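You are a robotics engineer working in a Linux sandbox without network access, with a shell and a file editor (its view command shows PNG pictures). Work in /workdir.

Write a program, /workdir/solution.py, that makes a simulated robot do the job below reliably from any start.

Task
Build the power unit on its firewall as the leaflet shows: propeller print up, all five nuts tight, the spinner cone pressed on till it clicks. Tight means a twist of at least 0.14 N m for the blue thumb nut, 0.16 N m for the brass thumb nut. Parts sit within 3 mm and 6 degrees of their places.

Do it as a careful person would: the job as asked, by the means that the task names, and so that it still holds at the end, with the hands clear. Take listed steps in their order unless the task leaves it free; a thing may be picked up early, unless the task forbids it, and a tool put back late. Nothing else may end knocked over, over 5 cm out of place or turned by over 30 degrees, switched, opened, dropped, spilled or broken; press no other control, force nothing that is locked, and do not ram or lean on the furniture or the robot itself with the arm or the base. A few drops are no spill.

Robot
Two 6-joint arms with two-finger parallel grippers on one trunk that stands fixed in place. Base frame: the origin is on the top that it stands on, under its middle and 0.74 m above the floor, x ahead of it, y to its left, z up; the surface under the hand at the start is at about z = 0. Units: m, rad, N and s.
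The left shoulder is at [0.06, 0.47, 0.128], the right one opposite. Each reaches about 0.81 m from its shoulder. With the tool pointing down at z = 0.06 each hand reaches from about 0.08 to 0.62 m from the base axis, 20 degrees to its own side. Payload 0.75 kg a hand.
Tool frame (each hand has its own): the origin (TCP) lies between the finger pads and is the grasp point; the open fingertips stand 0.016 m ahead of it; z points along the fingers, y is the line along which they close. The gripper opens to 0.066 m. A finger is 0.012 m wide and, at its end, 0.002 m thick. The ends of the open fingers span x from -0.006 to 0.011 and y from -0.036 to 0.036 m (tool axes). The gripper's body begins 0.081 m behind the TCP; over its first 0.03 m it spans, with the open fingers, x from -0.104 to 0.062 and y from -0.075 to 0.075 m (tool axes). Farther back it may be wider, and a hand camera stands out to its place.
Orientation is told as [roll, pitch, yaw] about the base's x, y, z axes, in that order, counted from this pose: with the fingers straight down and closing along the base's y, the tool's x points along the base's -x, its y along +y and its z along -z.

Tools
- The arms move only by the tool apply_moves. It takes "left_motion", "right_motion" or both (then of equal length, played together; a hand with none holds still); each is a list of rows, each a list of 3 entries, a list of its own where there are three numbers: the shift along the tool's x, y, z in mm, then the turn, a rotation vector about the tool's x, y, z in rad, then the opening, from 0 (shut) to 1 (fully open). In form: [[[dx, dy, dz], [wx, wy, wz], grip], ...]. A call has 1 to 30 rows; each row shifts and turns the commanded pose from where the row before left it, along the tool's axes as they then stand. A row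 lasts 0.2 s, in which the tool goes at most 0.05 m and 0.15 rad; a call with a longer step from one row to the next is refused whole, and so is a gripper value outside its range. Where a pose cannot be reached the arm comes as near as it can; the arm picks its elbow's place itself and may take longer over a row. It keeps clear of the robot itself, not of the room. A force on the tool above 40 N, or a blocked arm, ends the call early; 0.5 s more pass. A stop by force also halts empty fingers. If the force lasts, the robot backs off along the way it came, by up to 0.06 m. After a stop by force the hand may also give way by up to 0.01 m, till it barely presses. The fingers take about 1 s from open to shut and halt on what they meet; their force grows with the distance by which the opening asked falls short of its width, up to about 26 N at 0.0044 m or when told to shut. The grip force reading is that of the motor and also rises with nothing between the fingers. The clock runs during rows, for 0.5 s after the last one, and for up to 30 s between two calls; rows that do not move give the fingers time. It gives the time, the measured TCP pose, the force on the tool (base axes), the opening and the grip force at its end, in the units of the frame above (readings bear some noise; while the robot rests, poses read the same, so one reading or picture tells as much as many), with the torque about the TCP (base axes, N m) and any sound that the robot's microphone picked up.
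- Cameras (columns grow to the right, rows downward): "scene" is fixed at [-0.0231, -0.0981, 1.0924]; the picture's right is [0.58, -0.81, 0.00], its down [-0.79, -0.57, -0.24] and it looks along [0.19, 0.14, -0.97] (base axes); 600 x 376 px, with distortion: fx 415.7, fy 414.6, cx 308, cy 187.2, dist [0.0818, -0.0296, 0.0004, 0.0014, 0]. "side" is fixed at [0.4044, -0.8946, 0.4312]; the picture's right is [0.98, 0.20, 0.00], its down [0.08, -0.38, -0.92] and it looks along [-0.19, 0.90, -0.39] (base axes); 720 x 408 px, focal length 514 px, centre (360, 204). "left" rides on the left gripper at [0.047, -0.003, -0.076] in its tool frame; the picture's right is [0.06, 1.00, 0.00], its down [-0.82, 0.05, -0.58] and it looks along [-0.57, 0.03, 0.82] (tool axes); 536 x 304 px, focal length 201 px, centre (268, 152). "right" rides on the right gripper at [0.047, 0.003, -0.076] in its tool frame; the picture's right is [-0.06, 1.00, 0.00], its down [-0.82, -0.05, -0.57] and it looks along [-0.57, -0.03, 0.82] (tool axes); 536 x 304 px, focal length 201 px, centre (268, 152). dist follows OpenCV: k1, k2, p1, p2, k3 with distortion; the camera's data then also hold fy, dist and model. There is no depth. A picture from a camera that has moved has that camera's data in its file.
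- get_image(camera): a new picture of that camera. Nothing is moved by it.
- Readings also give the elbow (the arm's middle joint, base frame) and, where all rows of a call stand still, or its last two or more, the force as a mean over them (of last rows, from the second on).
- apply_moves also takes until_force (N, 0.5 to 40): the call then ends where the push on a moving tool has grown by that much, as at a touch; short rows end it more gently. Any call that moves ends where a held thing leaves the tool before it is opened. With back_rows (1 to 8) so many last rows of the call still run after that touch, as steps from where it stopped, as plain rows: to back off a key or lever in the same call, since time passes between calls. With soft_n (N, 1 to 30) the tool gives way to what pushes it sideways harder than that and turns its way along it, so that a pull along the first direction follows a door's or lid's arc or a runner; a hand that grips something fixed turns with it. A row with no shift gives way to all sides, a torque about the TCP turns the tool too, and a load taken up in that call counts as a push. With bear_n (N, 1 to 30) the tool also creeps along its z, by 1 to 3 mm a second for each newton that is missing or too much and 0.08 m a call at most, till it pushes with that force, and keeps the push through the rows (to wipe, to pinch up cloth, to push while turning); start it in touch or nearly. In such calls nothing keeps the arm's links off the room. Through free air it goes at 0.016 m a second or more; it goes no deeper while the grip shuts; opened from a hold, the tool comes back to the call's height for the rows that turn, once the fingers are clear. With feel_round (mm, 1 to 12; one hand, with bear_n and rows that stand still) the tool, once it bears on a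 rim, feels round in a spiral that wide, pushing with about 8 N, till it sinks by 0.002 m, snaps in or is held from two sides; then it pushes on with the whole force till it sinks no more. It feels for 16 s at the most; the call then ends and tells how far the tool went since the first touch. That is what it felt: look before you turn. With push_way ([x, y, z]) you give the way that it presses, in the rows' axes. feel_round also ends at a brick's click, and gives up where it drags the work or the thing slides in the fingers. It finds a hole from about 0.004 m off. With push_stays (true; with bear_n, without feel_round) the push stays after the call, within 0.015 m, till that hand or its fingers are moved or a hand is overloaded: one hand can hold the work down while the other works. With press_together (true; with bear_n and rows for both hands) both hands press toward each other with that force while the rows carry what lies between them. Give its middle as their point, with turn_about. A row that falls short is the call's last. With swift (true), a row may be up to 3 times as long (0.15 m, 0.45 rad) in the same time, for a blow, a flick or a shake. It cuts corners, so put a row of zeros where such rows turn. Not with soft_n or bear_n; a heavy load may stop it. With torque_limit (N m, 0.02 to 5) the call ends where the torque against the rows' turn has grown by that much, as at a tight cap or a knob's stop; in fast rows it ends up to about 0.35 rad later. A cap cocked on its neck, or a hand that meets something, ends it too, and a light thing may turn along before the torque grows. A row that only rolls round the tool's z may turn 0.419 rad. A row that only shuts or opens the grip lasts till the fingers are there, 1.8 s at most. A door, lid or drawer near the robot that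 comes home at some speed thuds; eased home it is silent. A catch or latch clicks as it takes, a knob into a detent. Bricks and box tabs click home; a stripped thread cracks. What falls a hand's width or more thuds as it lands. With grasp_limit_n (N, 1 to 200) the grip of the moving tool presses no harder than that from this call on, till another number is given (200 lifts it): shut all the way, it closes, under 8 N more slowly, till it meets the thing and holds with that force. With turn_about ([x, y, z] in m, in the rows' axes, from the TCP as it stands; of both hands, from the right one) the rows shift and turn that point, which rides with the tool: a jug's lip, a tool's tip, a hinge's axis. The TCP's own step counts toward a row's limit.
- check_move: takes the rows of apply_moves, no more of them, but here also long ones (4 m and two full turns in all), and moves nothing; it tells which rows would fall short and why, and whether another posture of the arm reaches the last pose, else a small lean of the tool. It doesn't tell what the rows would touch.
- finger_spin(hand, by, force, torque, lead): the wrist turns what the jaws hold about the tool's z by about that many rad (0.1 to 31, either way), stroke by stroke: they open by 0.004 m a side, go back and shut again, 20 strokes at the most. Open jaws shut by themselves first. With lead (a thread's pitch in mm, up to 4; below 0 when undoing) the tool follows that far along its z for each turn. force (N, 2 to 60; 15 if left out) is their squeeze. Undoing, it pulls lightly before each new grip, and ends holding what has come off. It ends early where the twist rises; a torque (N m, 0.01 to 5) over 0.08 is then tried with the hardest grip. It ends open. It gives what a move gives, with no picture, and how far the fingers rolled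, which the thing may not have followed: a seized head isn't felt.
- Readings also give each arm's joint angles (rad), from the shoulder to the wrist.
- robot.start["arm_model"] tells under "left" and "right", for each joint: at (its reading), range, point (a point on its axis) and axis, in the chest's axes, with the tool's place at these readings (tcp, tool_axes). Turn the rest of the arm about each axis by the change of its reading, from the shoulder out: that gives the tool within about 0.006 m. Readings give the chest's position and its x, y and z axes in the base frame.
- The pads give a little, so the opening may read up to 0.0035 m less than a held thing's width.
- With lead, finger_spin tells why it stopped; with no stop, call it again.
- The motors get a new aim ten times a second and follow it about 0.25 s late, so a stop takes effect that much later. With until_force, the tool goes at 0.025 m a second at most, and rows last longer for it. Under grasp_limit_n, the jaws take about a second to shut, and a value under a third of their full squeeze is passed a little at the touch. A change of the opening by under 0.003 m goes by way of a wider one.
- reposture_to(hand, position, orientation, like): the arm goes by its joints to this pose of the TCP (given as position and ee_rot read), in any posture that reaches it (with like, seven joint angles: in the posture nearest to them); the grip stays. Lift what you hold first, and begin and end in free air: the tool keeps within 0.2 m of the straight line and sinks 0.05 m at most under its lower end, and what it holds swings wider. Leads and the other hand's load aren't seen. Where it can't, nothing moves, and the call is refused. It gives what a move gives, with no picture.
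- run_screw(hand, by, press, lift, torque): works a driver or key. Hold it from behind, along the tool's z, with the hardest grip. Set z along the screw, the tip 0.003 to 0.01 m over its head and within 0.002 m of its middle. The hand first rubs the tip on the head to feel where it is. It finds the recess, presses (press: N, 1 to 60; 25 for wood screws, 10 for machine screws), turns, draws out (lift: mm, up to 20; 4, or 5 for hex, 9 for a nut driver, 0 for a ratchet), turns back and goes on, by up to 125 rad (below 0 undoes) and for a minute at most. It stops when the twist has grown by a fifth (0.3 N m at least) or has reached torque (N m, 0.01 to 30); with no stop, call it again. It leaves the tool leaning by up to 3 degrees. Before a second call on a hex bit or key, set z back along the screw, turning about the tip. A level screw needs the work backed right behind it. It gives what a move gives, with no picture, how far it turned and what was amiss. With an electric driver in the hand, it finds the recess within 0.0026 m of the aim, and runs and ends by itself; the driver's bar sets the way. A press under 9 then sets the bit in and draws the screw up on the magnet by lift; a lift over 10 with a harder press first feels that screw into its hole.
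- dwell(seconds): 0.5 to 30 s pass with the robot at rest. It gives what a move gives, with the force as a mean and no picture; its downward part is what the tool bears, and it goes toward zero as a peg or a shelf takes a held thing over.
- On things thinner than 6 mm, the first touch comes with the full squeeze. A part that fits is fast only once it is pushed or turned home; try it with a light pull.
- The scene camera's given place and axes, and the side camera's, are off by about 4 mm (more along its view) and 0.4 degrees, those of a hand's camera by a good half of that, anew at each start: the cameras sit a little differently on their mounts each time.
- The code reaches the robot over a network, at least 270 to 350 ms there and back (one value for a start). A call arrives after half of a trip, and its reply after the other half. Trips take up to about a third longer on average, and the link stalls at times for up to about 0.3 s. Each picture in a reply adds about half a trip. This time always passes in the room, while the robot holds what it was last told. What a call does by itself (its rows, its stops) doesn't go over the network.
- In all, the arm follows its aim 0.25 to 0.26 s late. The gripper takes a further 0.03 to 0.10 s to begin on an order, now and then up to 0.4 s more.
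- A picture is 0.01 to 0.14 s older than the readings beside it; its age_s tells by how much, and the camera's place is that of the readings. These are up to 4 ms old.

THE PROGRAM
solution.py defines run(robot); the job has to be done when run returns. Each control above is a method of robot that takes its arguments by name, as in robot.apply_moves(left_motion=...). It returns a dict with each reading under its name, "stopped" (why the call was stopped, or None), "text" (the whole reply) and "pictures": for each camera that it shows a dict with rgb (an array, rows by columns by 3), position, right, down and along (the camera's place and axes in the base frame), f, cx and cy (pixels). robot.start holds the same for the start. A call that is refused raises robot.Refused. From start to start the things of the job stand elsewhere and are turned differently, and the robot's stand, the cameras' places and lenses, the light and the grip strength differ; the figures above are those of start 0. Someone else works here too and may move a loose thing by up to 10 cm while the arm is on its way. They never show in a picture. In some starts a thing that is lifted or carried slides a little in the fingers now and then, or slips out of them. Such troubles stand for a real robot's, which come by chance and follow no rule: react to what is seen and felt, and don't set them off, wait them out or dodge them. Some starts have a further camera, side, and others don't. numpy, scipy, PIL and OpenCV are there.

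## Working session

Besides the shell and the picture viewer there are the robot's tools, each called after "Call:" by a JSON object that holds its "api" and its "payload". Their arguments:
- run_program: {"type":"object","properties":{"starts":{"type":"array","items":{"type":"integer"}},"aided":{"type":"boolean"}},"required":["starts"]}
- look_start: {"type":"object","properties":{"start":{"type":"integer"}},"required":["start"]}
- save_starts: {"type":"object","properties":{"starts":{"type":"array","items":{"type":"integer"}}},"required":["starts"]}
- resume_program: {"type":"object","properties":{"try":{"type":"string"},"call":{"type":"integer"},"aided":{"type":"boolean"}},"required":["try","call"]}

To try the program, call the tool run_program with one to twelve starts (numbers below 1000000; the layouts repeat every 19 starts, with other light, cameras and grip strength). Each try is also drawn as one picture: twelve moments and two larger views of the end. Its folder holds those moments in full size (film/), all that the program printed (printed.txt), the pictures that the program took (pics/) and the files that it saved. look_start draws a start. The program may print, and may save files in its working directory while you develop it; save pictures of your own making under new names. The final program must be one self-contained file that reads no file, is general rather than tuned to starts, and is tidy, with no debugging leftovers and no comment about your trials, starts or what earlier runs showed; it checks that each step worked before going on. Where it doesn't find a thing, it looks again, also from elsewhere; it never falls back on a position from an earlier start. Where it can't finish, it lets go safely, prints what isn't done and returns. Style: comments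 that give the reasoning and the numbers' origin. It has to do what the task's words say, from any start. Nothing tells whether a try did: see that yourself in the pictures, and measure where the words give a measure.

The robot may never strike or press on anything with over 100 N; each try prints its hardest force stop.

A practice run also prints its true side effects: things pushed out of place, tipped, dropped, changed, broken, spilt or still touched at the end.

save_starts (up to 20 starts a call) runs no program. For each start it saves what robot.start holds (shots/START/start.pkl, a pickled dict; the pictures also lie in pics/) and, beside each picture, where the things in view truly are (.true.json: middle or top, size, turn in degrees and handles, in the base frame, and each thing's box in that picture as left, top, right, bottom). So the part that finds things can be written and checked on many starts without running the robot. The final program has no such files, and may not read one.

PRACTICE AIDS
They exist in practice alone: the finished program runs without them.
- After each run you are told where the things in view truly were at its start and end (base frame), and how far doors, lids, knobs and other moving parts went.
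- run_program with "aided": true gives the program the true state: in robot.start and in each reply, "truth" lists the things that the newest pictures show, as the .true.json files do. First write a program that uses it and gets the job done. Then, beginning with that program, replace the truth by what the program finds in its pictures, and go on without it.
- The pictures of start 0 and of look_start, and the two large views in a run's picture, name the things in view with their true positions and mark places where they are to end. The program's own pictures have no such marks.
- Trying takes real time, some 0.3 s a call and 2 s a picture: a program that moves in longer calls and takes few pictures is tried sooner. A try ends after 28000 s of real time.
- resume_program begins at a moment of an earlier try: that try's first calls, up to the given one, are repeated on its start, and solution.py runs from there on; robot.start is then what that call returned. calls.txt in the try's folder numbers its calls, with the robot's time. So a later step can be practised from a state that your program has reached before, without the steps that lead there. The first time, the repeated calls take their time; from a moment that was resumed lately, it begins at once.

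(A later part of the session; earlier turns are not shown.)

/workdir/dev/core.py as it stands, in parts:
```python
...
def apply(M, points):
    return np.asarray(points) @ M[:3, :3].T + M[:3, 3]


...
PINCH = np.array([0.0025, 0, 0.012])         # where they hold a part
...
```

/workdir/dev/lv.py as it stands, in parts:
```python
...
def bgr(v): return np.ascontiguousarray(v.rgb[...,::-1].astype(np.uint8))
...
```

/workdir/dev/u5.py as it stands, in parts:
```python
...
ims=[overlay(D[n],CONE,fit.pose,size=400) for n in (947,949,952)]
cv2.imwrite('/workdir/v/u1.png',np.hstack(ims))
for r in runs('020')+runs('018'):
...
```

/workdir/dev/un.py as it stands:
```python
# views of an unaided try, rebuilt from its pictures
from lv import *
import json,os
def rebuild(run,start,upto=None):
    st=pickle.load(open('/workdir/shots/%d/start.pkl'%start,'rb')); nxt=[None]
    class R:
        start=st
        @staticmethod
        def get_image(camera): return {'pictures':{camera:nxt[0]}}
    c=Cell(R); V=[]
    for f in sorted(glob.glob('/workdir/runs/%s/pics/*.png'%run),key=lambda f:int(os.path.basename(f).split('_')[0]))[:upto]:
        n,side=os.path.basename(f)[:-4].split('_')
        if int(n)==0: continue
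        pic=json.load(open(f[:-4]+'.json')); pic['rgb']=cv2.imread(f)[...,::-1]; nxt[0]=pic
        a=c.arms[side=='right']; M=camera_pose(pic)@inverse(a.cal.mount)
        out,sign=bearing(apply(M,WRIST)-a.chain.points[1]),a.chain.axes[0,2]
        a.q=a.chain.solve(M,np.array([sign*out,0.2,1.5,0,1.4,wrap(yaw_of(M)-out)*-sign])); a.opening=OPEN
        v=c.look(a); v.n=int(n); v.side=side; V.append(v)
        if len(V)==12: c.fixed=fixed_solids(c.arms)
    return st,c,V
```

Call:
{"api": "run_program", "payload": {"starts": [235,236,237,238,239,240,241,242,244,247,252,263], "aided": false}}

```text
start 235: the program ran to its end; ended at 1814 s after 927 calls; force stops 0; side effects: none; picture: runs/029_start235/film.png
truly, at the start (base frame, m): motor spacer middle [0.345, 0.224, 0.025], turned 95.0 degrees; motor spacer middle [0.3, 0.233, 0.025], turned 125.0 degrees; motor spacer middle [0.239, -0.027, 0.025], turned 178.0 degrees; motor spacer middle [0.475, -0.032, 0.025], turned 65.0 degrees; electric motor middle [0.455, 0.221, 0.051], turned -68.0 degrees; spinner backplate middle [0.267, -0.11, 0.024], turned -90.0 degrees; wooden propeller middle [0.447, -0.22, 0.028], turned -84.0 degrees; propeller washer middle [0.267, -0.195, 0.024], turned -90.0 degrees; blue thumb nut middle [0.297, 0.428, 0.018], turned 131.0 degrees; blue thumb nut middle [0.214, 0.242, 0.018], turned 173.0 degrees; blue thumb nut middle [0.167, 0.289, 0.006], turned -177.0 degrees; blue thumb nut middle [0.237, 0.163, 0.018], turned 138.0 degrees; brass thumb nut middle [0.361, -0.146, 0.018], turned 15.0 degrees; spinner cone middle [0.248, -0.255, 0.04], turned -151.0 degrees; firewall stand middle [0.377, 0.04, 0.044], turned -90.0 degrees; power unit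 project board middle [0.357, 0.04, 0.014], turned -90.0 degrees
truly, at the end (base frame, m): motor spacer middle [0.414, 0.078, 0.046], turned 91.0 degrees; motor spacer middle [0.339, 0.078, 0.046], turned 104.0 degrees; motor spacer middle [0.414, 0.003, 0.046], turned -163.0 degrees; motor spacer middle [0.339, 0.005, 0.046], turned 76.0 degrees; electric motor middle [0.376, 0.041, 0.098], turned -91.0 degrees; spinner backplate middle [0.377, 0.041, 0.105], turned -77.0 degrees; wooden propeller middle [0.377, 0.042, 0.112], turned -89.0 degrees; propeller washer middle [0.376, 0.042, 0.119], turned -135.0 degrees; blue thumb nut middle [0.34, 0.078, 0.069], turned 9.0 degrees; blue thumb nut middle [0.339, 0.004, 0.069], turned -121.0 degrees; blue thumb nut middle [0.414, 0.078, 0.069], turned 106.0 degrees; blue thumb nut middle [0.413, 0.004, 0.069], turned 97.0 degrees; brass thumb nut middle [0.376, 0.041, 0.127], turned 61.0 degrees; spinner cone middle [0.377, 0.041, 0.135], turned 92.0 degrees; white signal plug middle [0.387, -0.742, 0.005], turned -90.0 degrees; white signal lead middle [0.281, -0.77, 0.002]
The power unit is built.

start 236: the program ran to its end; ended at 1544 s after 810 calls; force stops 0; side effects: none; picture: runs/029_start236/film.png
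truly, at the start (base frame, m): motor spacer middle [0.201, 0.383, 0.025], turned 170.0 degrees; motor spacer middle [0.148, 0.279, 0.025], turned -151.0 degrees; motor spacer middle [0.206, 0.277, 0.025], turned 85.0 degrees; motor spacer middle [0.2, 0.008, 0.025], turned 157.0 degrees; electric motor middle [0.411, 0.201, 0.051], turned -74.0 degrees; spinner backplate middle [0.217, -0.16, 0.024], turned -90.0 degrees; wooden propeller middle [0.397, -0.27, 0.028], turned -84.0 degrees; propeller washer middle [0.217, -0.245, 0.024], turned -90.0 degrees; blue thumb nut middle [0.411, 0.396, 0.018], turned -55.0 degrees; blue thumb nut middle [0.272, 0.358, 0.018], turned -152.0 degrees; blue thumb nut middle [0.193, 0.103, 0.018], turned 91.0 degrees; blue thumb nut middle [0.282, 0.204, 0.018], turned -101.0 degrees; brass thumb nut middle [0.341, -0.246, 0.018], turned 99.0 degrees; spinner cone middle [0.193, -0.432, 0.04], turned -13.0 degrees; firewall stand middle [0.327, -0.01, 0.044], turned -90.0 degrees; power unit project board middle [0.307, -0.01, 0.014], turned -90.0 degrees
truly, at the end (base frame, m): motor spacer middle [0.29, 0.027, 0.046], turned 139.0 degrees; motor spacer middle [0.364, 0.027, 0.046], turned -65.0 degrees; motor spacer middle [0.364, -0.048, 0.046], turned -31.0 degrees; motor spacer middle [0.289, -0.047, 0.046], turned 136.0 degrees; electric motor middle [0.326, -0.01, 0.098], turned -90.0 degrees; spinner backplate middle [0.327, -0.009, 0.105], turned -88.0 degrees; wooden propeller middle [0.327, -0.009, 0.112], turned -90.0 degrees; propeller washer middle [0.326, -0.009, 0.119], turned -90.0 degrees; blue thumb nut middle [0.364, 0.027, 0.069], turned -127.0 degrees; blue thumb nut middle [0.29, 0.027, 0.069],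 turned 103.0 degrees; blue thumb nut middle [0.29, -0.047, 0.069], turned 36.0 degrees; blue thumb nut middle [0.364, -0.047, 0.069], turned -140.0 degrees; brass thumb nut middle [0.326, -0.01, 0.127], turned 126.0 degrees; spinner cone middle [0.327, -0.009, 0.135], turned -90.0 degrees; white signal plug middle [0.337, -0.792, 0.005], turned -90.0 degrees
the spacer is not where it was seen; trying again
The power unit is built.

start 237: the program ran to its end; ended at 1750 s after 900 calls; force stops 0; side effects: none; picture: runs/029_start237/film.png
truly, at the start (base frame, m): motor spacer middle [0.518, 0.306, 0.025], turned -76.0 degrees; motor spacer middle [0.256, -0.007, 0.025], turned -64.0 degrees; motor spacer middle [0.441, 0.176, 0.025], turned -109.0 degrees; motor spacer middle [0.335, -0.178, 0.025], turned -143.0 degrees; electric motor middle [0.162, 0.053, 0.047], turned 124.0 degrees; spinner backplate middle [0.267, -0.21, 0.024], turned -90.0 degrees; wooden propeller middle [0.447, -0.32, 0.028], turned -84.0 degrees; propeller washer middle [0.267, -0.295, 0.024], turned -90.0 degrees; blue thumb nut middle [0.329, 0.348, 0.018], turned 142.0 degrees; blue thumb nut middle [0.511, 0.249, 0.018], turned 168.0 degrees; blue thumb nut middle [0.416, 0.329, 0.018], turned 50.0 degrees; blue thumb nut middle [0.381, 0.27, 0.018], turned 119.0 degrees; brass thumb nut middle [0.25, -0.055, 0.018], turned 80.0 degrees; spinner cone middle [0.265, -0.502, 0.035], turned -11.0 degrees; firewall stand middle [0.377, -0.06, 0.044], turned -90.0 degrees; power unit project board middle [0.357, -0.06, 0.014], turned -90.0 degrees
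truly, at the end (base frame, m): motor spacer middle [0.414, -0.023, 0.046], turned -120.0 degrees; motor spacer middle [0.414, -0.097, 0.046], turned -83.0 degrees; motor spacer middle [0.34, -0.023, 0.046], turned -132.0 degrees; motor spacer middle [0.339, -0.097, 0.046], turned -124.0 degrees; electric motor middle [0.377, -0.06, 0.098], turned 180.0 degrees; spinner backplate middle [0.377, -0.06, 0.105], turned -90.0 degrees; wooden propeller middle [0.377, -0.06, 0.112], turned -91.0 degrees; propeller washer middle [0.377, -0.06, 0.119], turned -75.0 degrees; blue thumb nut middle [0.414, -0.023, 0.069], turned -56.0 degrees; blue thumb nut middle [0.34, -0.097, 0.069], turned 126.0 degrees; blue thumb nut middle [0.34, -0.023, 0.069], turned -16.0 degrees; blue thumb nut middle [0.414, -0.097, 0.069], turned 16.0 degrees; brass thumb nut middle [0.377, -0.06, 0.127], turned 48.0 degrees; spinner cone middle [0.377, -0.06, 0.135], turned -89.0 degrees; firewall stand middle [0.377, -0.06, 0.044], turned -90.0 degrees; power unit project board middle [0.357, -0.06, 0.014], turned -90.0 degrees
the brass nut is not where it was seen; trying again
The power unit is built.

start 238: the program ran to its end; ended at 1732 s after 909 calls; force stops 0; side effects: none; picture: runs/029_start238/film.png
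truly, at the start (base frame, m): motor spacer middle [0.353, 0.41, 0.025], turned -95.0 degrees; motor spacer middle [0.18, 0.276, 0.025], turned -64.0 degrees; motor spacer middle [0.455, 0.256, 0.025], turned 88.0 degrees; motor spacer middle [0.201, 0.385, 0.025], turned -32.0 degrees; electric motor middle [0.35, 0.313, 0.051], turned -83.0 degrees; spinner backplate middle [0.217, -0.11, 0.024], turned -90.0 degrees; wooden propeller middle [0.397, -0.22, 0.028], turned -84.0 degrees; propeller washer middle [0.217, -0.195, 0.024], turned -90.0 degrees; blue thumb nut middle [0.399, 0.478, 0.018], turned -41.0 degrees; blue thumb nut middle [0.143, 0.253, 0.018], turned -77.0 degrees; blue thumb nut middle [0.286, 0.211, 0.018], turned 37.0 degrees; blue thumb nut middle [0.485, 0.405, 0.01], turned -92.0 degrees; brass thumb nut middle [0.382, -0.461, 0.006], turned 137.0 degrees; spinner cone middle [0.001, -0.142, 0.019], turned -62.0 degrees; firewall stand middle [0.327, 0.04, 0.044], turned -90.0 degrees; power unit project board middle [0.307, 0.04, 0.014], turned -90.0 degrees
truly, at the end (base frame, m): motor spacer middle [0.363, 0.079, 0.046], turned -135.0 degrees; motor spacer middle [0.29, 0.004, 0.046], turned -61.0 degrees; motor spacer middle [0.364, 0.005, 0.046], turned 49.0 degrees; motor spacer middle [0.288, 0.079, 0.046], turned -92.0 degrees; electric motor middle [0.326, 0.042, 0.098], turned -90.0 degrees; spinner backplate middle [0.326, 0.041, 0.105], turned -99.0 degrees; wooden propeller middle [0.326, 0.042, 0.112], turned -90.0 degrees; propeller washer middle [0.325, 0.042, 0.119], turned -92.0 degrees; blue thumb nut middle [0.289, 0.078, 0.069], turned -138.0 degrees; blue thumb nut middle [0.29, 0.004, 0.069], turned -120.0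 degrees; blue thumb nut middle [0.364, 0.006, 0.069], turned 7.0 degrees; blue thumb nut middle [0.362, 0.08, 0.069], turned 68.0 degrees; brass thumb nut middle [0.326, 0.042, 0.127], turned 116.0 degrees; spinner cone middle [0.326, 0.041, 0.135], turned -89.0 degrees; white signal plug middle [0.337, -0.742, 0.005], turned -90.0 degrees; white signal lead middle [0.23, -0.77, 0.002]
the spacer is not where it was seen; trying again
The power unit is built.

start 239: the program ran to its end; ended at 1553 s after 807 calls; force stops 0; side effects: none; picture: runs/029_start239/film.png
truly, at the start (base frame, m): motor spacer middle [0.388, 0.216, 0.025], turned -137.0 degrees; motor spacer middle [0.165, 0.268, 0.025], turned -17.0 degrees; motor spacer middle [0.369, 0.375, 0.025], turned -149.0 degrees; motor spacer middle [0.246, 0.367, 0.025], turned 110.0 degrees; electric motor middle [0.468, 0.46, 0.051], turned -20.0 degrees; spinner backplate middle [0.217, -0.11, 0.024], turned -90.0 degrees; wooden propeller middle [0.397, -0.22, 0.028], turned -84.0 degrees; propeller washer middle [0.217, -0.195, 0.024], turned -90.0 degrees; blue thumb nut middle [0.24, 0.183, 0.018], turned 64.0 degrees; blue thumb nut middle [0.276, 0.233, 0.018], turned -17.0 degrees; blue thumb nut middle [0.513, 0.351, 0.006], turned -12.0 degrees; blue thumb nut middle [0.219, 0.416, 0.018], turned -128.0 degrees; brass thumb nut middle [0.24, -0.241, 0.018], turned 78.0 degrees; spinner cone middle [0.322, -0.312, 0.04], turned -77.0 degrees; firewall stand middle [0.327, 0.04, 0.044], turned -90.0 degrees; power unit project board middle [0.307, 0.04, 0.014], turned -90.0 degrees
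truly, at the end (base frame, m): motor spacer middle [0.364, 0.003, 0.046], turned -161.0 degrees; motor spacer middle [0.29, 0.003, 0.046], turned -9.0 degrees; motor spacer middle [0.364, 0.078, 0.046], turned -171.0 degrees; motor spacer middle [0.289, 0.077, 0.046], turned 85.0 degrees; electric motor middle [0.326, 0.04, 0.098], turned -90.0 degrees; spinner backplate middle [0.327, 0.04, 0.105], turned -105.0 degrees; wooden propeller middle [0.326, 0.04, 0.112], turned -90.0 degrees; propeller washer middle [0.326, 0.04, 0.119], turned -154.0 degrees; blue thumb nut middle [0.364, 0.003, 0.069], turned 70.0 degrees; blue thumb nut middle [0.29, 0.003, 0.069], turned -73.0 degrees; blue thumb nut middle [0.363, 0.077, 0.069], turned 129.0 degrees; blue thumb nut middle [0.289, 0.077, 0.069], turned 145.0 degrees; brass thumb nut middle [0.326, 0.04, 0.127], turned -56.0 degrees; spinner cone middle [0.327, 0.04, 0.135], turned 90.0 degrees; white signal plug middle [0.337, -0.742, 0.005], turned -90.0 degrees; white signal lead middle [0.231, -0.77, 0.002]
The power unit is built.

start 240: the program ran to its end; ended at 1778 s after 888 calls; force stops 0; side effects: none; picture: runs/029_start240/film.png
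truly, at the start (base frame, m): motor spacer middle [0.204, 0.116, 0.025], turned 115.0 degrees; motor spacer middle [0.261, 0.001, 0.025], turned -177.0 degrees; motor spacer middle [0.475, 0.006, 0.025], turned 108.0 degrees; motor spacer middle [0.218, -0.244, 0.025], turned -102.0 degrees; electric motor middle [0.463, 0.141, 0.051], turned 144.0 degrees; spinner backplate middle [0.267, -0.21, 0.024], turned -90.0 degrees; wooden propeller middle [0.447, -0.32, 0.028], turned -84.0 degrees; propeller washer middle [0.267, -0.295, 0.024], turned -90.0 degrees; blue thumb nut middle [0.239, 0.335, 0.018], turned 54.0 degrees; blue thumb nut middle [0.167, 0.267, 0.006], turned -157.0 degrees; blue thumb nut middle [0.551, 0.348, 0.006], turned 20.0 degrees; blue thumb nut middle [0.487, 0.273, 0.018], turned 16.0 degrees; brass thumb nut middle [0.356, -0.303, 0.018], turned -141.0 degrees; spinner cone middle [0.271, -0.487, 0.04], turned -85.0 degrees; firewall stand middle [0.377, -0.06, 0.044], turned -90.0 degrees; power unit project board middle [0.357, -0.06, 0.014], turned -90.0 degrees
truly, at the end (base frame, m): motor spacer middle [0.413, -0.023, 0.046], turned 90.0 degrees; motor spacer middle [0.414, -0.097, 0.046], turned 161.0 degrees; motor spacer middle [0.34, -0.023, 0.046], turned 96.0 degrees; motor spacer middle [0.339, -0.097, 0.046], turned -108.0 degrees; electric motor middle [0.377, -0.061, 0.098], turned 90.0 degrees; spinner backplate middle [0.376, -0.06, 0.105], turned -88.0 degrees; wooden propeller middle [0.377, -0.061, 0.112], turned -90.0 degrees; propeller washer middle [0.376, -0.06, 0.119], turned -66.0 degrees; blue thumb nut middle [0.413, -0.023, 0.069], turned -29.0 degrees; blue thumb nut middle [0.339, -0.023, 0.069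], turned -84.0 degrees; blue thumb nut middle [0.413, -0.097, 0.069], turned -110.0 degrees; blue thumb nut middle [0.339, -0.097, 0.069], turned -41.0 degrees; brass thumb nut middle [0.377, -0.061, 0.127], turned -118.0 degrees; spinner cone middle [0.376, -0.06, 0.135], turned 92.0 degrees; firewall stand middle [0.376, -0.06, 0.044], turned -90.0 degrees; power unit project board middle [0.357, -0.06, 0.014], turned -90.0 degrees
The power unit is built.

start 241: the program ran to its end; ended at 1956 s after 1005 calls; force stops 0; side effects: none; picture: runs/029_start241/film.png
truly, at the start (base frame, m): motor spacer middle [0.211, 0.231, 0.025], turned 46.0 degrees; motor spacer middle [0.405, 0.318, 0.025], turned -166.0 degrees; motor spacer middle [0.52, 0.326, 0.025], turned -96.0 degrees; motor spacer middle [0.377, -0.059, 0.025], turned 95.0 degrees; electric motor middle [0.271, 0.498, 0.051], turned 37.0 degrees; spinner backplate middle [0.267, -0.06, 0.024], turned -90.0 degrees; wooden propeller middle [0.447, -0.17, 0.028], turned -84.0 degrees; propeller washer middle [0.267, -0.145, 0.024], turned -90.0 degrees; blue thumb nut middle [0.183, 0.189, 0.009], turned -86.0 degrees; blue thumb nut middle [0.485, 0.223, 0.018], turned -153.0 degrees; blue thumb nut middle [0.417, 0.404, 0.018], turned -4.0 degrees; blue thumb nut middle [0.532, 0.414, 0.009], turned -168.0 degrees; brass thumb nut middle [0.362, -0.167, 0.018], turned 129.0 degrees; spinner cone middle [0.067, -0.068, 0.019], turned -4.0 degrees; firewall stand middle [0.377, 0.09, 0.044], turned -90.0 degrees; power unit project board middle [0.357, 0.09, 0.014], turned -90.0 degrees
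truly, at the end (base frame, m): motor spacer middle [0.34, 0.052, 0.046], turned 43.0 degrees; motor spacer middle [0.339, 0.127, 0.046], turned 161.0 degrees; motor spacer middle [0.415, 0.127, 0.046], turned 24.0 degrees; motor spacer middle [0.414, 0.053, 0.046], turned 100.0 degrees; electric motor middle [0.376, 0.09, 0.098], turned 0.0 degrees; spinner backplate middle [0.377, 0.089, 0.105], turned -73.0 degrees; wooden propeller middle [0.377, 0.09, 0.112], turned -89.0 degrees; propeller washer middle [0.377, 0.09, 0.119], turned -127.0 degrees; blue thumb nut middle [0.34, 0.053, 0.069], turned 109.0 degrees; blue thumb nut middle [0.414, 0.053, 0.069], turned 145.0 degrees; blue thumb nut middle [0.34, 0.127, 0.069], turned -85.0 degrees; blue thumb nut middle [0.414, 0.127, 0.069], turned 54.0 degrees; brass thumb nut middle [0.376, 0.09, 0.127], turned 65.0 degrees; spinner cone middle [0.377, 0.089, 0.135], turned -91.0 degrees; white signal plug middle [0.387, -0.692, 0.005], turned -90.0 degrees; white signal lead middle [0.28, -0.72, 0.002]
the washer does not go on; trying again
the fingers don't hold the brass nut; trying again
right arm: stopped in row 1 (right hand): the held thing left the tool; the commanded pose is now the measured one; trying again
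The power unit is built.

start 242: the program ran to its end; ended at 1886 s after 1023 calls; force stops 0; side effects: none; picture: runs/029_start242/film.png
truly, at the start (base frame, m): motor spacer middle [0.216, 0.139, 0.025], turned 109.0 degrees; motor spacer middle [0.29, 0.386, 0.025], turned -148.0 degrees; motor spacer middle [0.196, -0.067, 0.025], turned 180.0 degrees; motor spacer middle [0.306, 0.174, 0.025], turned 36.0 degrees; electric motor middle [0.231, 0.031, 0.051], turned -16.0 degrees; spinner backplate middle [0.267, -0.16, 0.024], turned -90.0 degrees; wooden propeller middle [0.447, -0.27, 0.028], turned -84.0 degrees; propeller washer middle [0.267, -0.245, 0.024], turned -90.0 degrees; blue thumb nut middle [0.209, 0.2, 0.018], turned 158.0 degrees; blue thumb nut middle [0.347, 0.233, 0.018], turned -8.0 degrees; blue thumb nut middle [0.473, 0.399, 0.018], turned -26.0 degrees; blue thumb nut middle [0.396, 0.18, 0.018], turned 177.0 degrees; brass thumb nut middle [0.357, -0.217, 0.018], turned 35.0 degrees; spinner cone middle [0.276, -0.445, 0.04], turned -60.0 degrees; firewall stand middle [0.377, -0.01, 0.044], turned -90.0 degrees; power unit project board middle [0.357, -0.01, 0.014], turned -90.0 degrees
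truly, at the end (base frame, m): motor spacer middle [0.414, -0.046, 0.046], turned 78.0 degrees; motor spacer middle [0.34, 0.027, 0.046], turned 177.0 degrees; motor spacer middle [0.339, -0.046, 0.046], turned -138.0 degrees; motor spacer middle [0.414, 0.027, 0.046], turned 34.0 degrees; electric motor middle [0.377, -0.01, 0.098], turned 0.0 degrees; spinner backplate middle [0.377, -0.009, 0.105], turned -84.0 degrees; wooden propeller middle [0.377, -0.01, 0.112], turned -90.0 degrees; propeller washer middle [0.376, -0.01, 0.119], turned -85.0 degrees; blue thumb nut middle [0.413, -0.047, 0.069], turned 24.0 degrees; blue thumb nut middle [0.413, 0.027, 0.069], turned -10.0 degrees; blue thumb nut middle [0.339, 0.027, 0.069], turned -92.0 degrees; blue thumb nut middle [0.339, -0.047, 0.069], turned 98.0 degrees; brass thumb nut middle [0.377, -0.01, 0.127], turned 66.0 degrees; spinner cone middle [0.377, -0.009, 0.135], turned -88.0 degrees; white signal plug middle [0.387, -0.792, 0.005], turned -90.0 degrees; white signal lead middle [0.281, -0.82, 0.002]
the fingers don't hold the spacer; trying again
The power unit is built.

start 244: the program ran to its end; ended at 1637 s after 843 calls; force stops 0; side effects: none; picture: runs/029_start244/film.png
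truly, at the start (base frame, m): motor spacer middle [0.12, 0.104, 0.013], turned -90.0 degrees; motor spacer middle [0.311, 0.427, 0.025], turned -114.0 degrees; motor spacer middle [0.132, -0.032, 0.013], turned 9.0 degrees; motor spacer middle [0.131, -0.212, 0.013], turned -128.0 degrees; electric motor middle [0.463, 0.272, 0.051], turned 170.0 degrees; spinner backplate middle [0.217, -0.16, 0.024], turned -90.0 degrees; wooden propeller middle [0.397, -0.27, 0.028], turned -84.0 degrees; propeller washer middle [0.217, -0.245, 0.024], turned -90.0 degrees; blue thumb nut middle [0.483, 0.393, 0.006], turned -177.0 degrees; blue thumb nut middle [0.175, 0.255, 0.018], turned 84.0 degrees; blue thumb nut middle [0.255, 0.268, 0.018], turned -107.0 degrees; blue thumb nut middle [0.196, 0.186, 0.018], turned -130.0 degrees; brass thumb nut middle [0.322, -0.215, 0.018], turned 140.0 degrees; spinner cone middle [0.382, -0.571, 0.019], turned 104.0 degrees; firewall stand middle [0.327, -0.01, 0.044], turned -90.0 degrees; power unit project board middle [0.307, -0.01, 0.014], turned -90.0 degrees
truly, at the end (base frame, m): motor spacer middle [0.363, 0.028, 0.046], turned -55.0 degrees; motor spacer middle [0.289, 0.028, 0.046], turned -162.0 degrees; motor spacer middle [0.364, -0.045, 0.046], turned 65.0 degrees; motor spacer middle [0.29, -0.046, 0.046], turned -64.0 degrees; electric motor middle [0.327, -0.01, 0.098], turned -179.0 degrees; spinner backplate middle [0.326, -0.009, 0.105], turned -106.0 degrees; wooden propeller middle [0.327, -0.01, 0.112], turned -91.0 degrees; propeller washer middle [0.327, -0.009, 0.119], turned -92.0 degrees; blue thumb nut middle [0.289, 0.028, 0.069], turned 98.0 degrees; blue thumb nut middle [0.363, 0.028, 0.069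], turned 63.0 degrees; blue thumb nut middle [0.364, -0.046, 0.069], turned -1.0 degrees; blue thumb nut middle [0.29, -0.046, 0.069], turned -139.0 degrees; brass thumb nut middle [0.327, -0.01, 0.127], turned 145.0 degrees; spinner cone middle [0.326, -0.009, 0.135], turned 91.0 degrees; white signal plug middle [0.337, -0.792, 0.005], turned -90.0 degrees; white signal lead middle [0.231, -0.82, 0.002]
The power unit is built.

start 247: the program ran to its end; ended at 1894 s after 995 calls; force stops 0; side effects: none; picture: runs/029_start247/film.png
truly, at the start (base frame, m): motor spacer middle [0.246, 0.132, 0.025], turned 102.0 degrees; motor spacer middle [0.29, 0.3, 0.025], turned 58.0 degrees; motor spacer middle [0.3, 0.368, 0.025], turned -179.0 degrees; motor spacer middle [0.17, 0.372, 0.025], turned 148.0 degrees; electric motor middle [0.345, 0.21, 0.051], turned -168.0 degrees; spinner backplate middle [0.217, -0.16, 0.024], turned -90.0 degrees; wooden propeller middle [0.397, -0.27, 0.028], turned -84.0 degrees; propeller washer middle [0.217, -0.245, 0.024], turned -90.0 degrees; blue thumb nut middle [0.13, 0.196, 0.01], turned 91.0 degrees; blue thumb nut middle [0.201, 0.338, 0.018], turned -13.0 degrees; blue thumb nut middle [0.436, 0.349, 0.018], turned 168.0 degrees; blue thumb nut middle [0.427, 0.242, 0.018], turned -144.0 degrees; brass thumb nut middle [0.191, -0.38, 0.018], turned 14.0 degrees; spinner cone middle [0.017, -0.271, 0.019], turned 56.0 degrees; firewall stand middle [0.327, -0.01, 0.044], turned -90.0 degrees; power unit project board middle [0.307, -0.01, 0.014], turned -90.0 degrees
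truly, at the end (base frame, m): motor spacer middle [0.289, -0.047, 0.046], turned 98.0 degrees; motor spacer middle [0.363, -0.047, 0.046], turned -76.0 degrees; motor spacer middle [0.363, 0.028, 0.046], turned 141.0 degrees; motor spacer middle [0.289, 0.027, 0.046], turned 176.0 degrees; electric motor middle [0.326, -0.01, 0.098], turned 180.0 degrees; spinner backplate middle [0.326, -0.009, 0.105], turned -93.0 degrees; wooden propeller middle [0.326, -0.01, 0.112], turned -90.0 degrees; propeller washer middle [0.326, -0.01, 0.119], turned -88.0 degrees; blue thumb nut middle [0.363, -0.047, 0.069], turned 25.0 degrees; blue thumb nut middle [0.289, 0.027, 0.069], turned -74.0 degrees; blue thumb nut middle [0.363, 0.027, 0.069], turned -72.0 degrees; blue thumb nut middle [0.289, -0.047, 0.069], turned 140.0 degrees; brass thumb nut middle [0.326, -0.01, 0.127], turned -147.0 degrees; spinner cone middle [0.326, -0.009, 0.135], turned 91.0 degrees; white signal plug middle [0.337, -0.792, 0.005], turned -90.0 degrees; white signal lead middle [0.231, -0.82, 0.002]
The power unit is built.

start 252: the program ran to its end; ended at 437 s after 134 calls; force stops 0; side effects: none; picture: runs/029_start252/film.png
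truly, at the start (base frame, m): motor spacer middle [0.433, 0.403, 0.007], turned 180.0 degrees; motor spacer middle [0.257, -0.104, 0.025], turned -163.0 degrees; motor spacer middle [0.178, -0.119, 0.006], turned 90.0 degrees; motor spacer middle [0.201, 0.054, 0.025], turned -71.0 degrees; electric motor middle [0.382, 0.151, 0.051], turned 133.0 degrees; spinner backplate middle [0.267, -0.21, 0.024], turned -90.0 degrees; wooden propeller middle [0.447, -0.32, 0.028], turned -84.0 degrees; propeller washer middle [0.267, -0.295, 0.024], turned -90.0 degrees; blue thumb nut middle [0.195, 0.146, 0.018], turned -119.0 degrees; blue thumb nut middle [0.26, -0.069, 0.018], turned -141.0 degrees; blue thumb nut middle [0.511, 0.274, 0.018], turned -19.0 degrees; blue thumb nut middle [0.303, 0.051, 0.018], turned -108.0 degrees; brass thumb nut middle [0.322, -0.39, 0.018], turned -31.0 degrees; spinner cone middle [0.045, -0.302, 0.019], turned -35.0 degrees; firewall stand middle [0.377, -0.06, 0.044], turned -90.0 degrees; power unit project board middle [0.357, -0.06, 0.014], turned -90.0 degrees
truly, at the end (base frame, m): motor spacer middle [0.063, 0.034, 0.013], turned 136.0 degrees; motor spacer middle [0.257, -0.104, 0.025], turned -163.0 degrees; motor spacer middle [0.178, -0.119, 0.006], turned 90.0 degrees; motor spacer middle [0.201, 0.054, 0.025], turned -71.0 degrees; electric motor middle [0.382, 0.151, 0.051], turned 133.0 degrees; spinner backplate middle [0.267, -0.21, 0.024], turned -90.0 degrees; wooden propeller middle [0.447, -0.32, 0.028], turned -84.0 degrees; propeller washer middle [0.267, -0.295, 0.024], turned -90.0 degrees; blue thumb nut middle [0.195, 0.146, 0.018], turned -119.0 degrees; blue thumb nut middle [0.26, -0.069,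 0.018], turned -141.0 degrees; blue thumb nut middle [0.511, 0.274, 0.018], turned -19.0 degrees; blue thumb nut middle [0.303, 0.051, 0.018], turned -108.0 degrees; brass thumb nut middle [0.322, -0.39, 0.018], turned -31.0 degrees; spinner cone middle [0.045, -0.302, 0.019], turned -35.0 degrees; firewall stand middle [0.377, -0.06, 0.044], turned -90.0 degrees; power unit project board middle [0.357, -0.06, 0.014], turned -90.0 degrees
the spacer is not where it was seen; trying again
no hand can take the spacer where it lies; trying again
no hand can take the spacer where it lies; trying again
no hand can take the spacer where it lies; trying again
no hand can take the spacer where it lies; trying again
no hand can take the spacer where it lies; trying again
no hand can take the spacer where it lies; trying again
Stopped: the spacer could not be put on.
Not done: spacer, motor, blue nut, backplate, propeller, washer, brass nut, cone.

start 263: the program ran to its end; ended at 1696 s after 890 calls; force stops 0; side effects: none; picture: runs/029_start263/film.png
truly, at the start (base frame, m): motor spacer middle [0.12, 0.104, 0.013], turned -90.0 degrees; motor spacer middle [0.311, 0.427, 0.025], turned -114.0 degrees; motor spacer middle [0.132, -0.032, 0.013], turned 8.0 degrees; motor spacer middle [0.131, -0.212, 0.013], turned -128.0 degrees; electric motor middle [0.463, 0.272, 0.051], turned 170.0 degrees; spinner backplate middle [0.217, -0.16, 0.024], turned -90.0 degrees; wooden propeller middle [0.397, -0.27, 0.028], turned -84.0 degrees; propeller washer middle [0.217, -0.245, 0.024], turned -90.0 degrees; blue thumb nut middle [0.483, 0.393, 0.006], turned -177.0 degrees; blue thumb nut middle [0.175, 0.255, 0.018], turned 84.0 degrees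; blue thumb nut middle [0.255, 0.268, 0.018], turned -107.0 degrees; blue thumb nut middle [0.196, 0.186, 0.018], turned -130.0 degrees; brass thumb nut middle [0.322, -0.215, 0.018], turned 140.0 degrees; spinner cone middle [0.382, -0.571, 0.019], turned 104.0 degrees; firewall stand middle [0.327, -0.01, 0.044], turned -90.0 degrees; power unit project board middle [0.307, -0.01, 0.014], turned -90.0 degrees
truly, at the end (base frame, m): motor spacer middle [0.364, 0.027, 0.046], turned -49.0 degrees; motor spacer middle [0.289, 0.027, 0.046], turned -161.0 degrees; motor spacer middle [0.363, -0.046, 0.046], turned -57.0 degrees; motor spacer middle [0.289, -0.046, 0.046], turned -53.0 degrees; electric motor middle [0.326, -0.011, 0.098], turned 180.0 degrees; spinner backplate middle [0.326, -0.01, 0.105], turned -103.0 degrees; wooden propeller middle [0.326, -0.01, 0.112], turned -91.0 degrees; propeller washer middle [0.326, -0.01, 0.119], turned -89.0 degrees; blue thumb nut middle [0.289, 0.027, 0.069], turned 102.0 degrees; blue thumb nut middle [0.363, 0.027, 0.069], turned 66.0 degrees; blue thumb nut middle [0.289, -0.047, 0.069], turned -146.0 degrees; brass thumb nut middle [0.326, -0.011, 0.127], turned 145.0 degrees; spinner cone middle [0.326, -0.01, 0.135], turned 89.0 degrees; white signal plug middle [0.337, -0.792, 0.005], turned -90.0 degrees
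The power unit is built.
```

View /workdir/runs/029_start252/film.png

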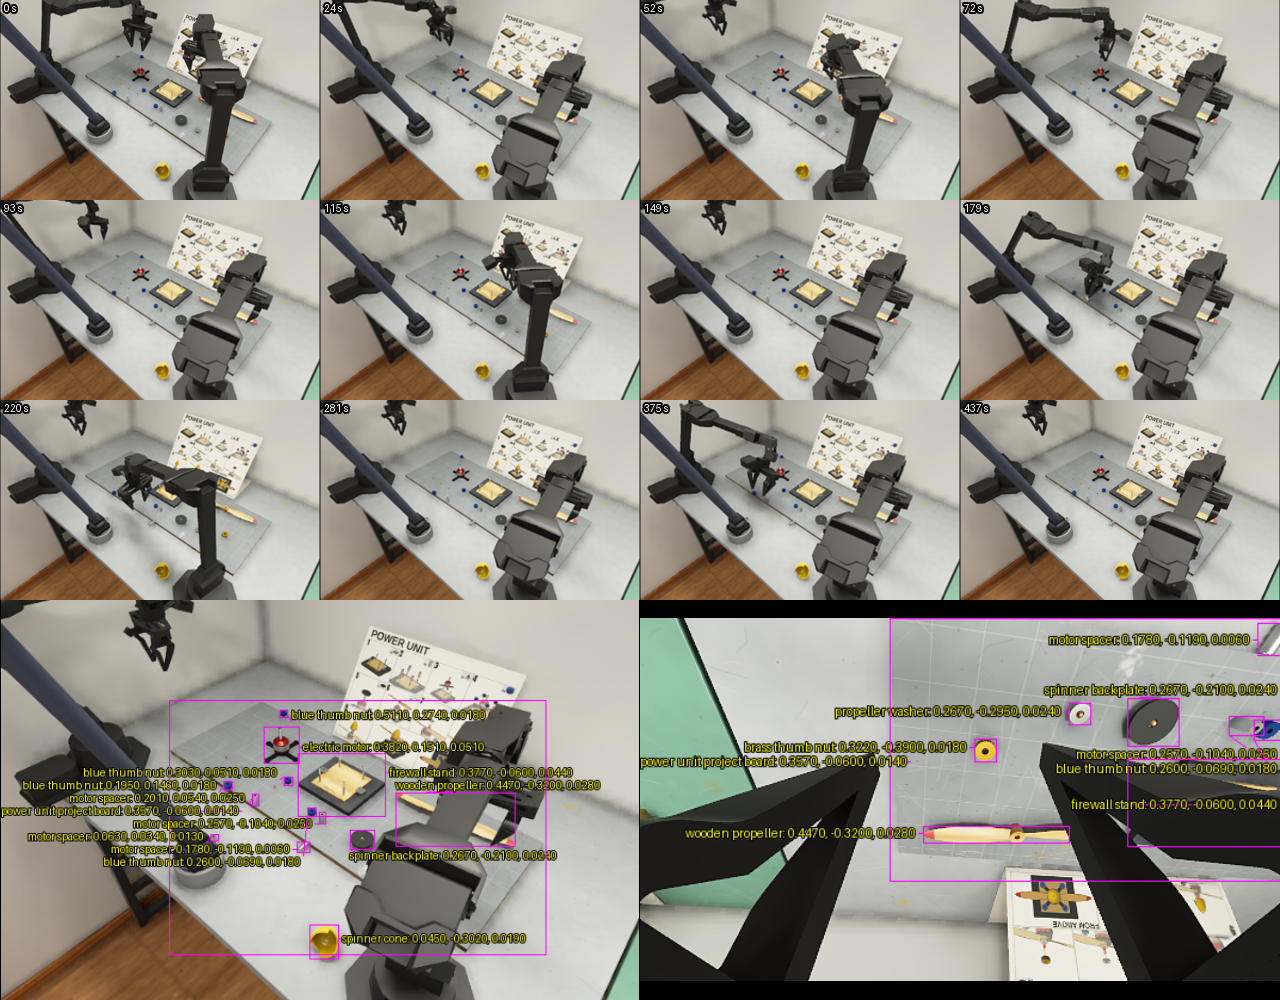

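Call:
{"api": "save_starts", "payload": {"starts": [252,241,242]}}

```text
shots/252: start.pkl, pics/000_scene.true.json, pics/000_right.true.json, pics/000_left.true.json, pics/000_side.true.json
shots/241: start.pkl, pics/000_scene.true.json, pics/000_right.true.json, pics/000_left.true.json, pics/000_side.true.json
shots/242: start.pkl, pics/000_scene.true.json, pics/000_right.true.json, pics/000_left.true.json, pics/000_side.true.json
```

```bash
cd /workdir && cat > dev/u10.py <<'E'
from un import *
st,c,V=rebuild('029_start252',252)
pickle.dump((st,V,[a.cal.x for a in c.arms]),open('/workdir/v/u252.pkl','wb'))
ims=[]
for v in V[28:43]:
    im=bgr(v).copy(); t=apply(v.tool,PINCH)+[0.377,-0.06,0]; cv2.putText(im,'%d %s %s'%(v.n,v.side,t.round(3)),(5,20),0,0.6,(0,0,255),2); ims.append(im)
cv2.imwrite('/workdir/v/u1.png',np.vstack([np.hstack(ims[i:i+3]) for i in range(0,len(ims),3)]))
E
cd dev && timeout 550 python3 u10.py; cat ../src/c_arm.py | sed -n 1,120p
```

```text
# ------------------------------------------------------------------------------------------------
# The arm: kinematics, a calibration that maps readings to true poses, and friction-aware moves.
# ------------------------------------------------------------------------------------------------
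class Trouble(Exception):
    """A step did not work out; it may be tried again."""


class NoWay(Trouble):
    """A move can't be made; the arm is where it was before."""


class Hopeless(Exception):
    """The job can't go on."""


def read_pose(reply, side):
    roll, pitch, yaw = reply[side + "_ee_rot"]
    return pose(reply[side + "_position"], turn(yaw * EZ) @ turn(pitch * EY) @ turn(roll * EX) @ DOWN)


def camera_pose(picture):
    u, _, vt = np.linalg.svd(np.array([picture["right"], picture["down"], picture["along"]]).T)
    return pose(picture["position"], u @ vt)


class Chain:
    """The six moving joints as robot.start["arm_model"] tells them, in the base frame."""
    MOVING = [0, 1, 3, 4, 5, 6]

    def __init__(self, start, side):
        model, chest = start["arm_model"][side], np.array(start["chest position"])
        self.at = np.array(model["at"])[self.MOVING]
        self.points = np.array(model["point"])[self.MOVING] + chest
        self.axes = unit(np.array(model["axis"])[self.MOVING])
        self.low, self.high = np.array(model["range"])[self.MOVING].T
        u, _, vt = np.linalg.svd(np.array(model["tool_axes"]).T)
        self.tool = pose(model["tcp"] + chest, u @ vt)

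    def links(self, q):
        """The tool's pose, and a point on each joint's axis with its direction."""
        R, t = np.eye(3), np.zeros(3)
        points, axes = np.empty((6, 3)), np.empty((6, 3))
        for j in range(6):
            points[j], axes[j] = R @ self.points[j] + t, R @ self.axes[j]
            R = R @ turn(self.axes[j] * (q[j] - self.at[j]))
            t = points[j] - R @ self.points[j]
        return pose(t, R) @ self.tool, points, axes

    def forward(self, q):
        return self.links(q)[0]

    def jacobian(self, q):
        """The tool's pose, and its shift and turn per radian of each joint."""
        F, points, axes = self.links(q)
        return F, np.vstack([np.cross(axes, F[:3, 3] - points).T, axes.T])

    def solve(self, M, q):
        """Joint angles for the pose M, by Newton steps from q; None if there are none."""
        for _ in range(25):
            F, J = self.jacobian(q)
            error = difference(M, F)
            if abs(error).max() < 2e-6:
                return q
            step = J.T @ np.linalg.solve(J @ J.T + 1e-7 * np.eye(6), error)
            q = q + step * min(1, 0.4 / abs(step).max())
        return None


class Calibration:
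    """Where the hand and its camera truly are for given joint readings.

    The unknowns: six joint offsets, the arm's foot in the world (shift, turn), the camera on its
    mount (shift, turn) and the sag of shoulder and elbow per metre of lever. Every picture of the
    board adds to a least-squares fit of them, which then predicts the camera within about 0.3 mm.
    """
    SPREAD = np.r_[[0.01, 0.015, 0.015, 0.05, 0.05, 0.06], [0.08, 0.08, 0.004], [0.012, 0.012, 0.1],
                   [0.003, 0.003, 0.005], [0.005] * 3, [0.01] * 2]
    UNEXPLAINED = np.diag(np.r_[[0.2 * MM] * 3, [0.025 * DEG] * 3] ** 2)

    def __init__(self, chain, mount, stand):
        self.chain, self.mount, self.sightings = chain, mount, []
        self.prior = np.r_[np.zeros(6), -stand[:2], np.zeros(12)]
        self.x, self.cov = self.prior.copy(), np.diag(self.SPREAD ** 2)

    def foot(self):
        """Takes this arm's base frame to the world."""
        p = self.chain.points[1]
        return pose(p + self.x[6:9], turn(self.x[9:12])) @ pose(-p)

    def eye(self):
        """The camera in the tool frame."""
        return self.mount @ pose(self.x[12:15], turn(self.x[15:18]))

    def levers(self, q):
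        """How far the wrist stands out from the shoulder and from the elbow."""
        _, points, axes = self.chain.links(q)
        return np.cross(points[5] - points[1:3], -EZ) @ axes[1]

    def offsets(self, q):
        return self.x[:6] + np.r_[0, self.x[18:] * self.levers(q), 0, 0, 0]

    def tool(self, q):
        return self.foot() @ self.chain.forward(q + self.offsets(q))

    def joints(self, M, q):
        """The readings at which the tool truly has the pose M, or None."""
        true = self.chain.solve(inverse(self.foot()) @ M, q + self.x[:6])
        return None if true is None else true - self.offsets(true - self.x[:6])

    def camera(self, q):
        """The camera's pose and its derivative by the unknowns."""
        foot = self.foot()
        M, points, axes = self.chain.links(q + self.offsets(q))
        C = foot @ M @ self.eye()
        points, axes = apply(foot, points), axes @ foot[:3, :3].T
        J = np.zeros((6, 20))
        J[:3, :6], J[3:, :6] = np.cross(axes, C[:3, 3] - points).T, axes.T
        J[:3, 6:9], J[3:, 9:12] = np.eye(3), np.eye(3)
        J[:3, 9:12] = np.cross(np.eye(3), C[:3, 3] - points[1]).T
        J[:3, 12:15], J[3:, 15:18] = C[:3, :3], C[:3, :3]
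```

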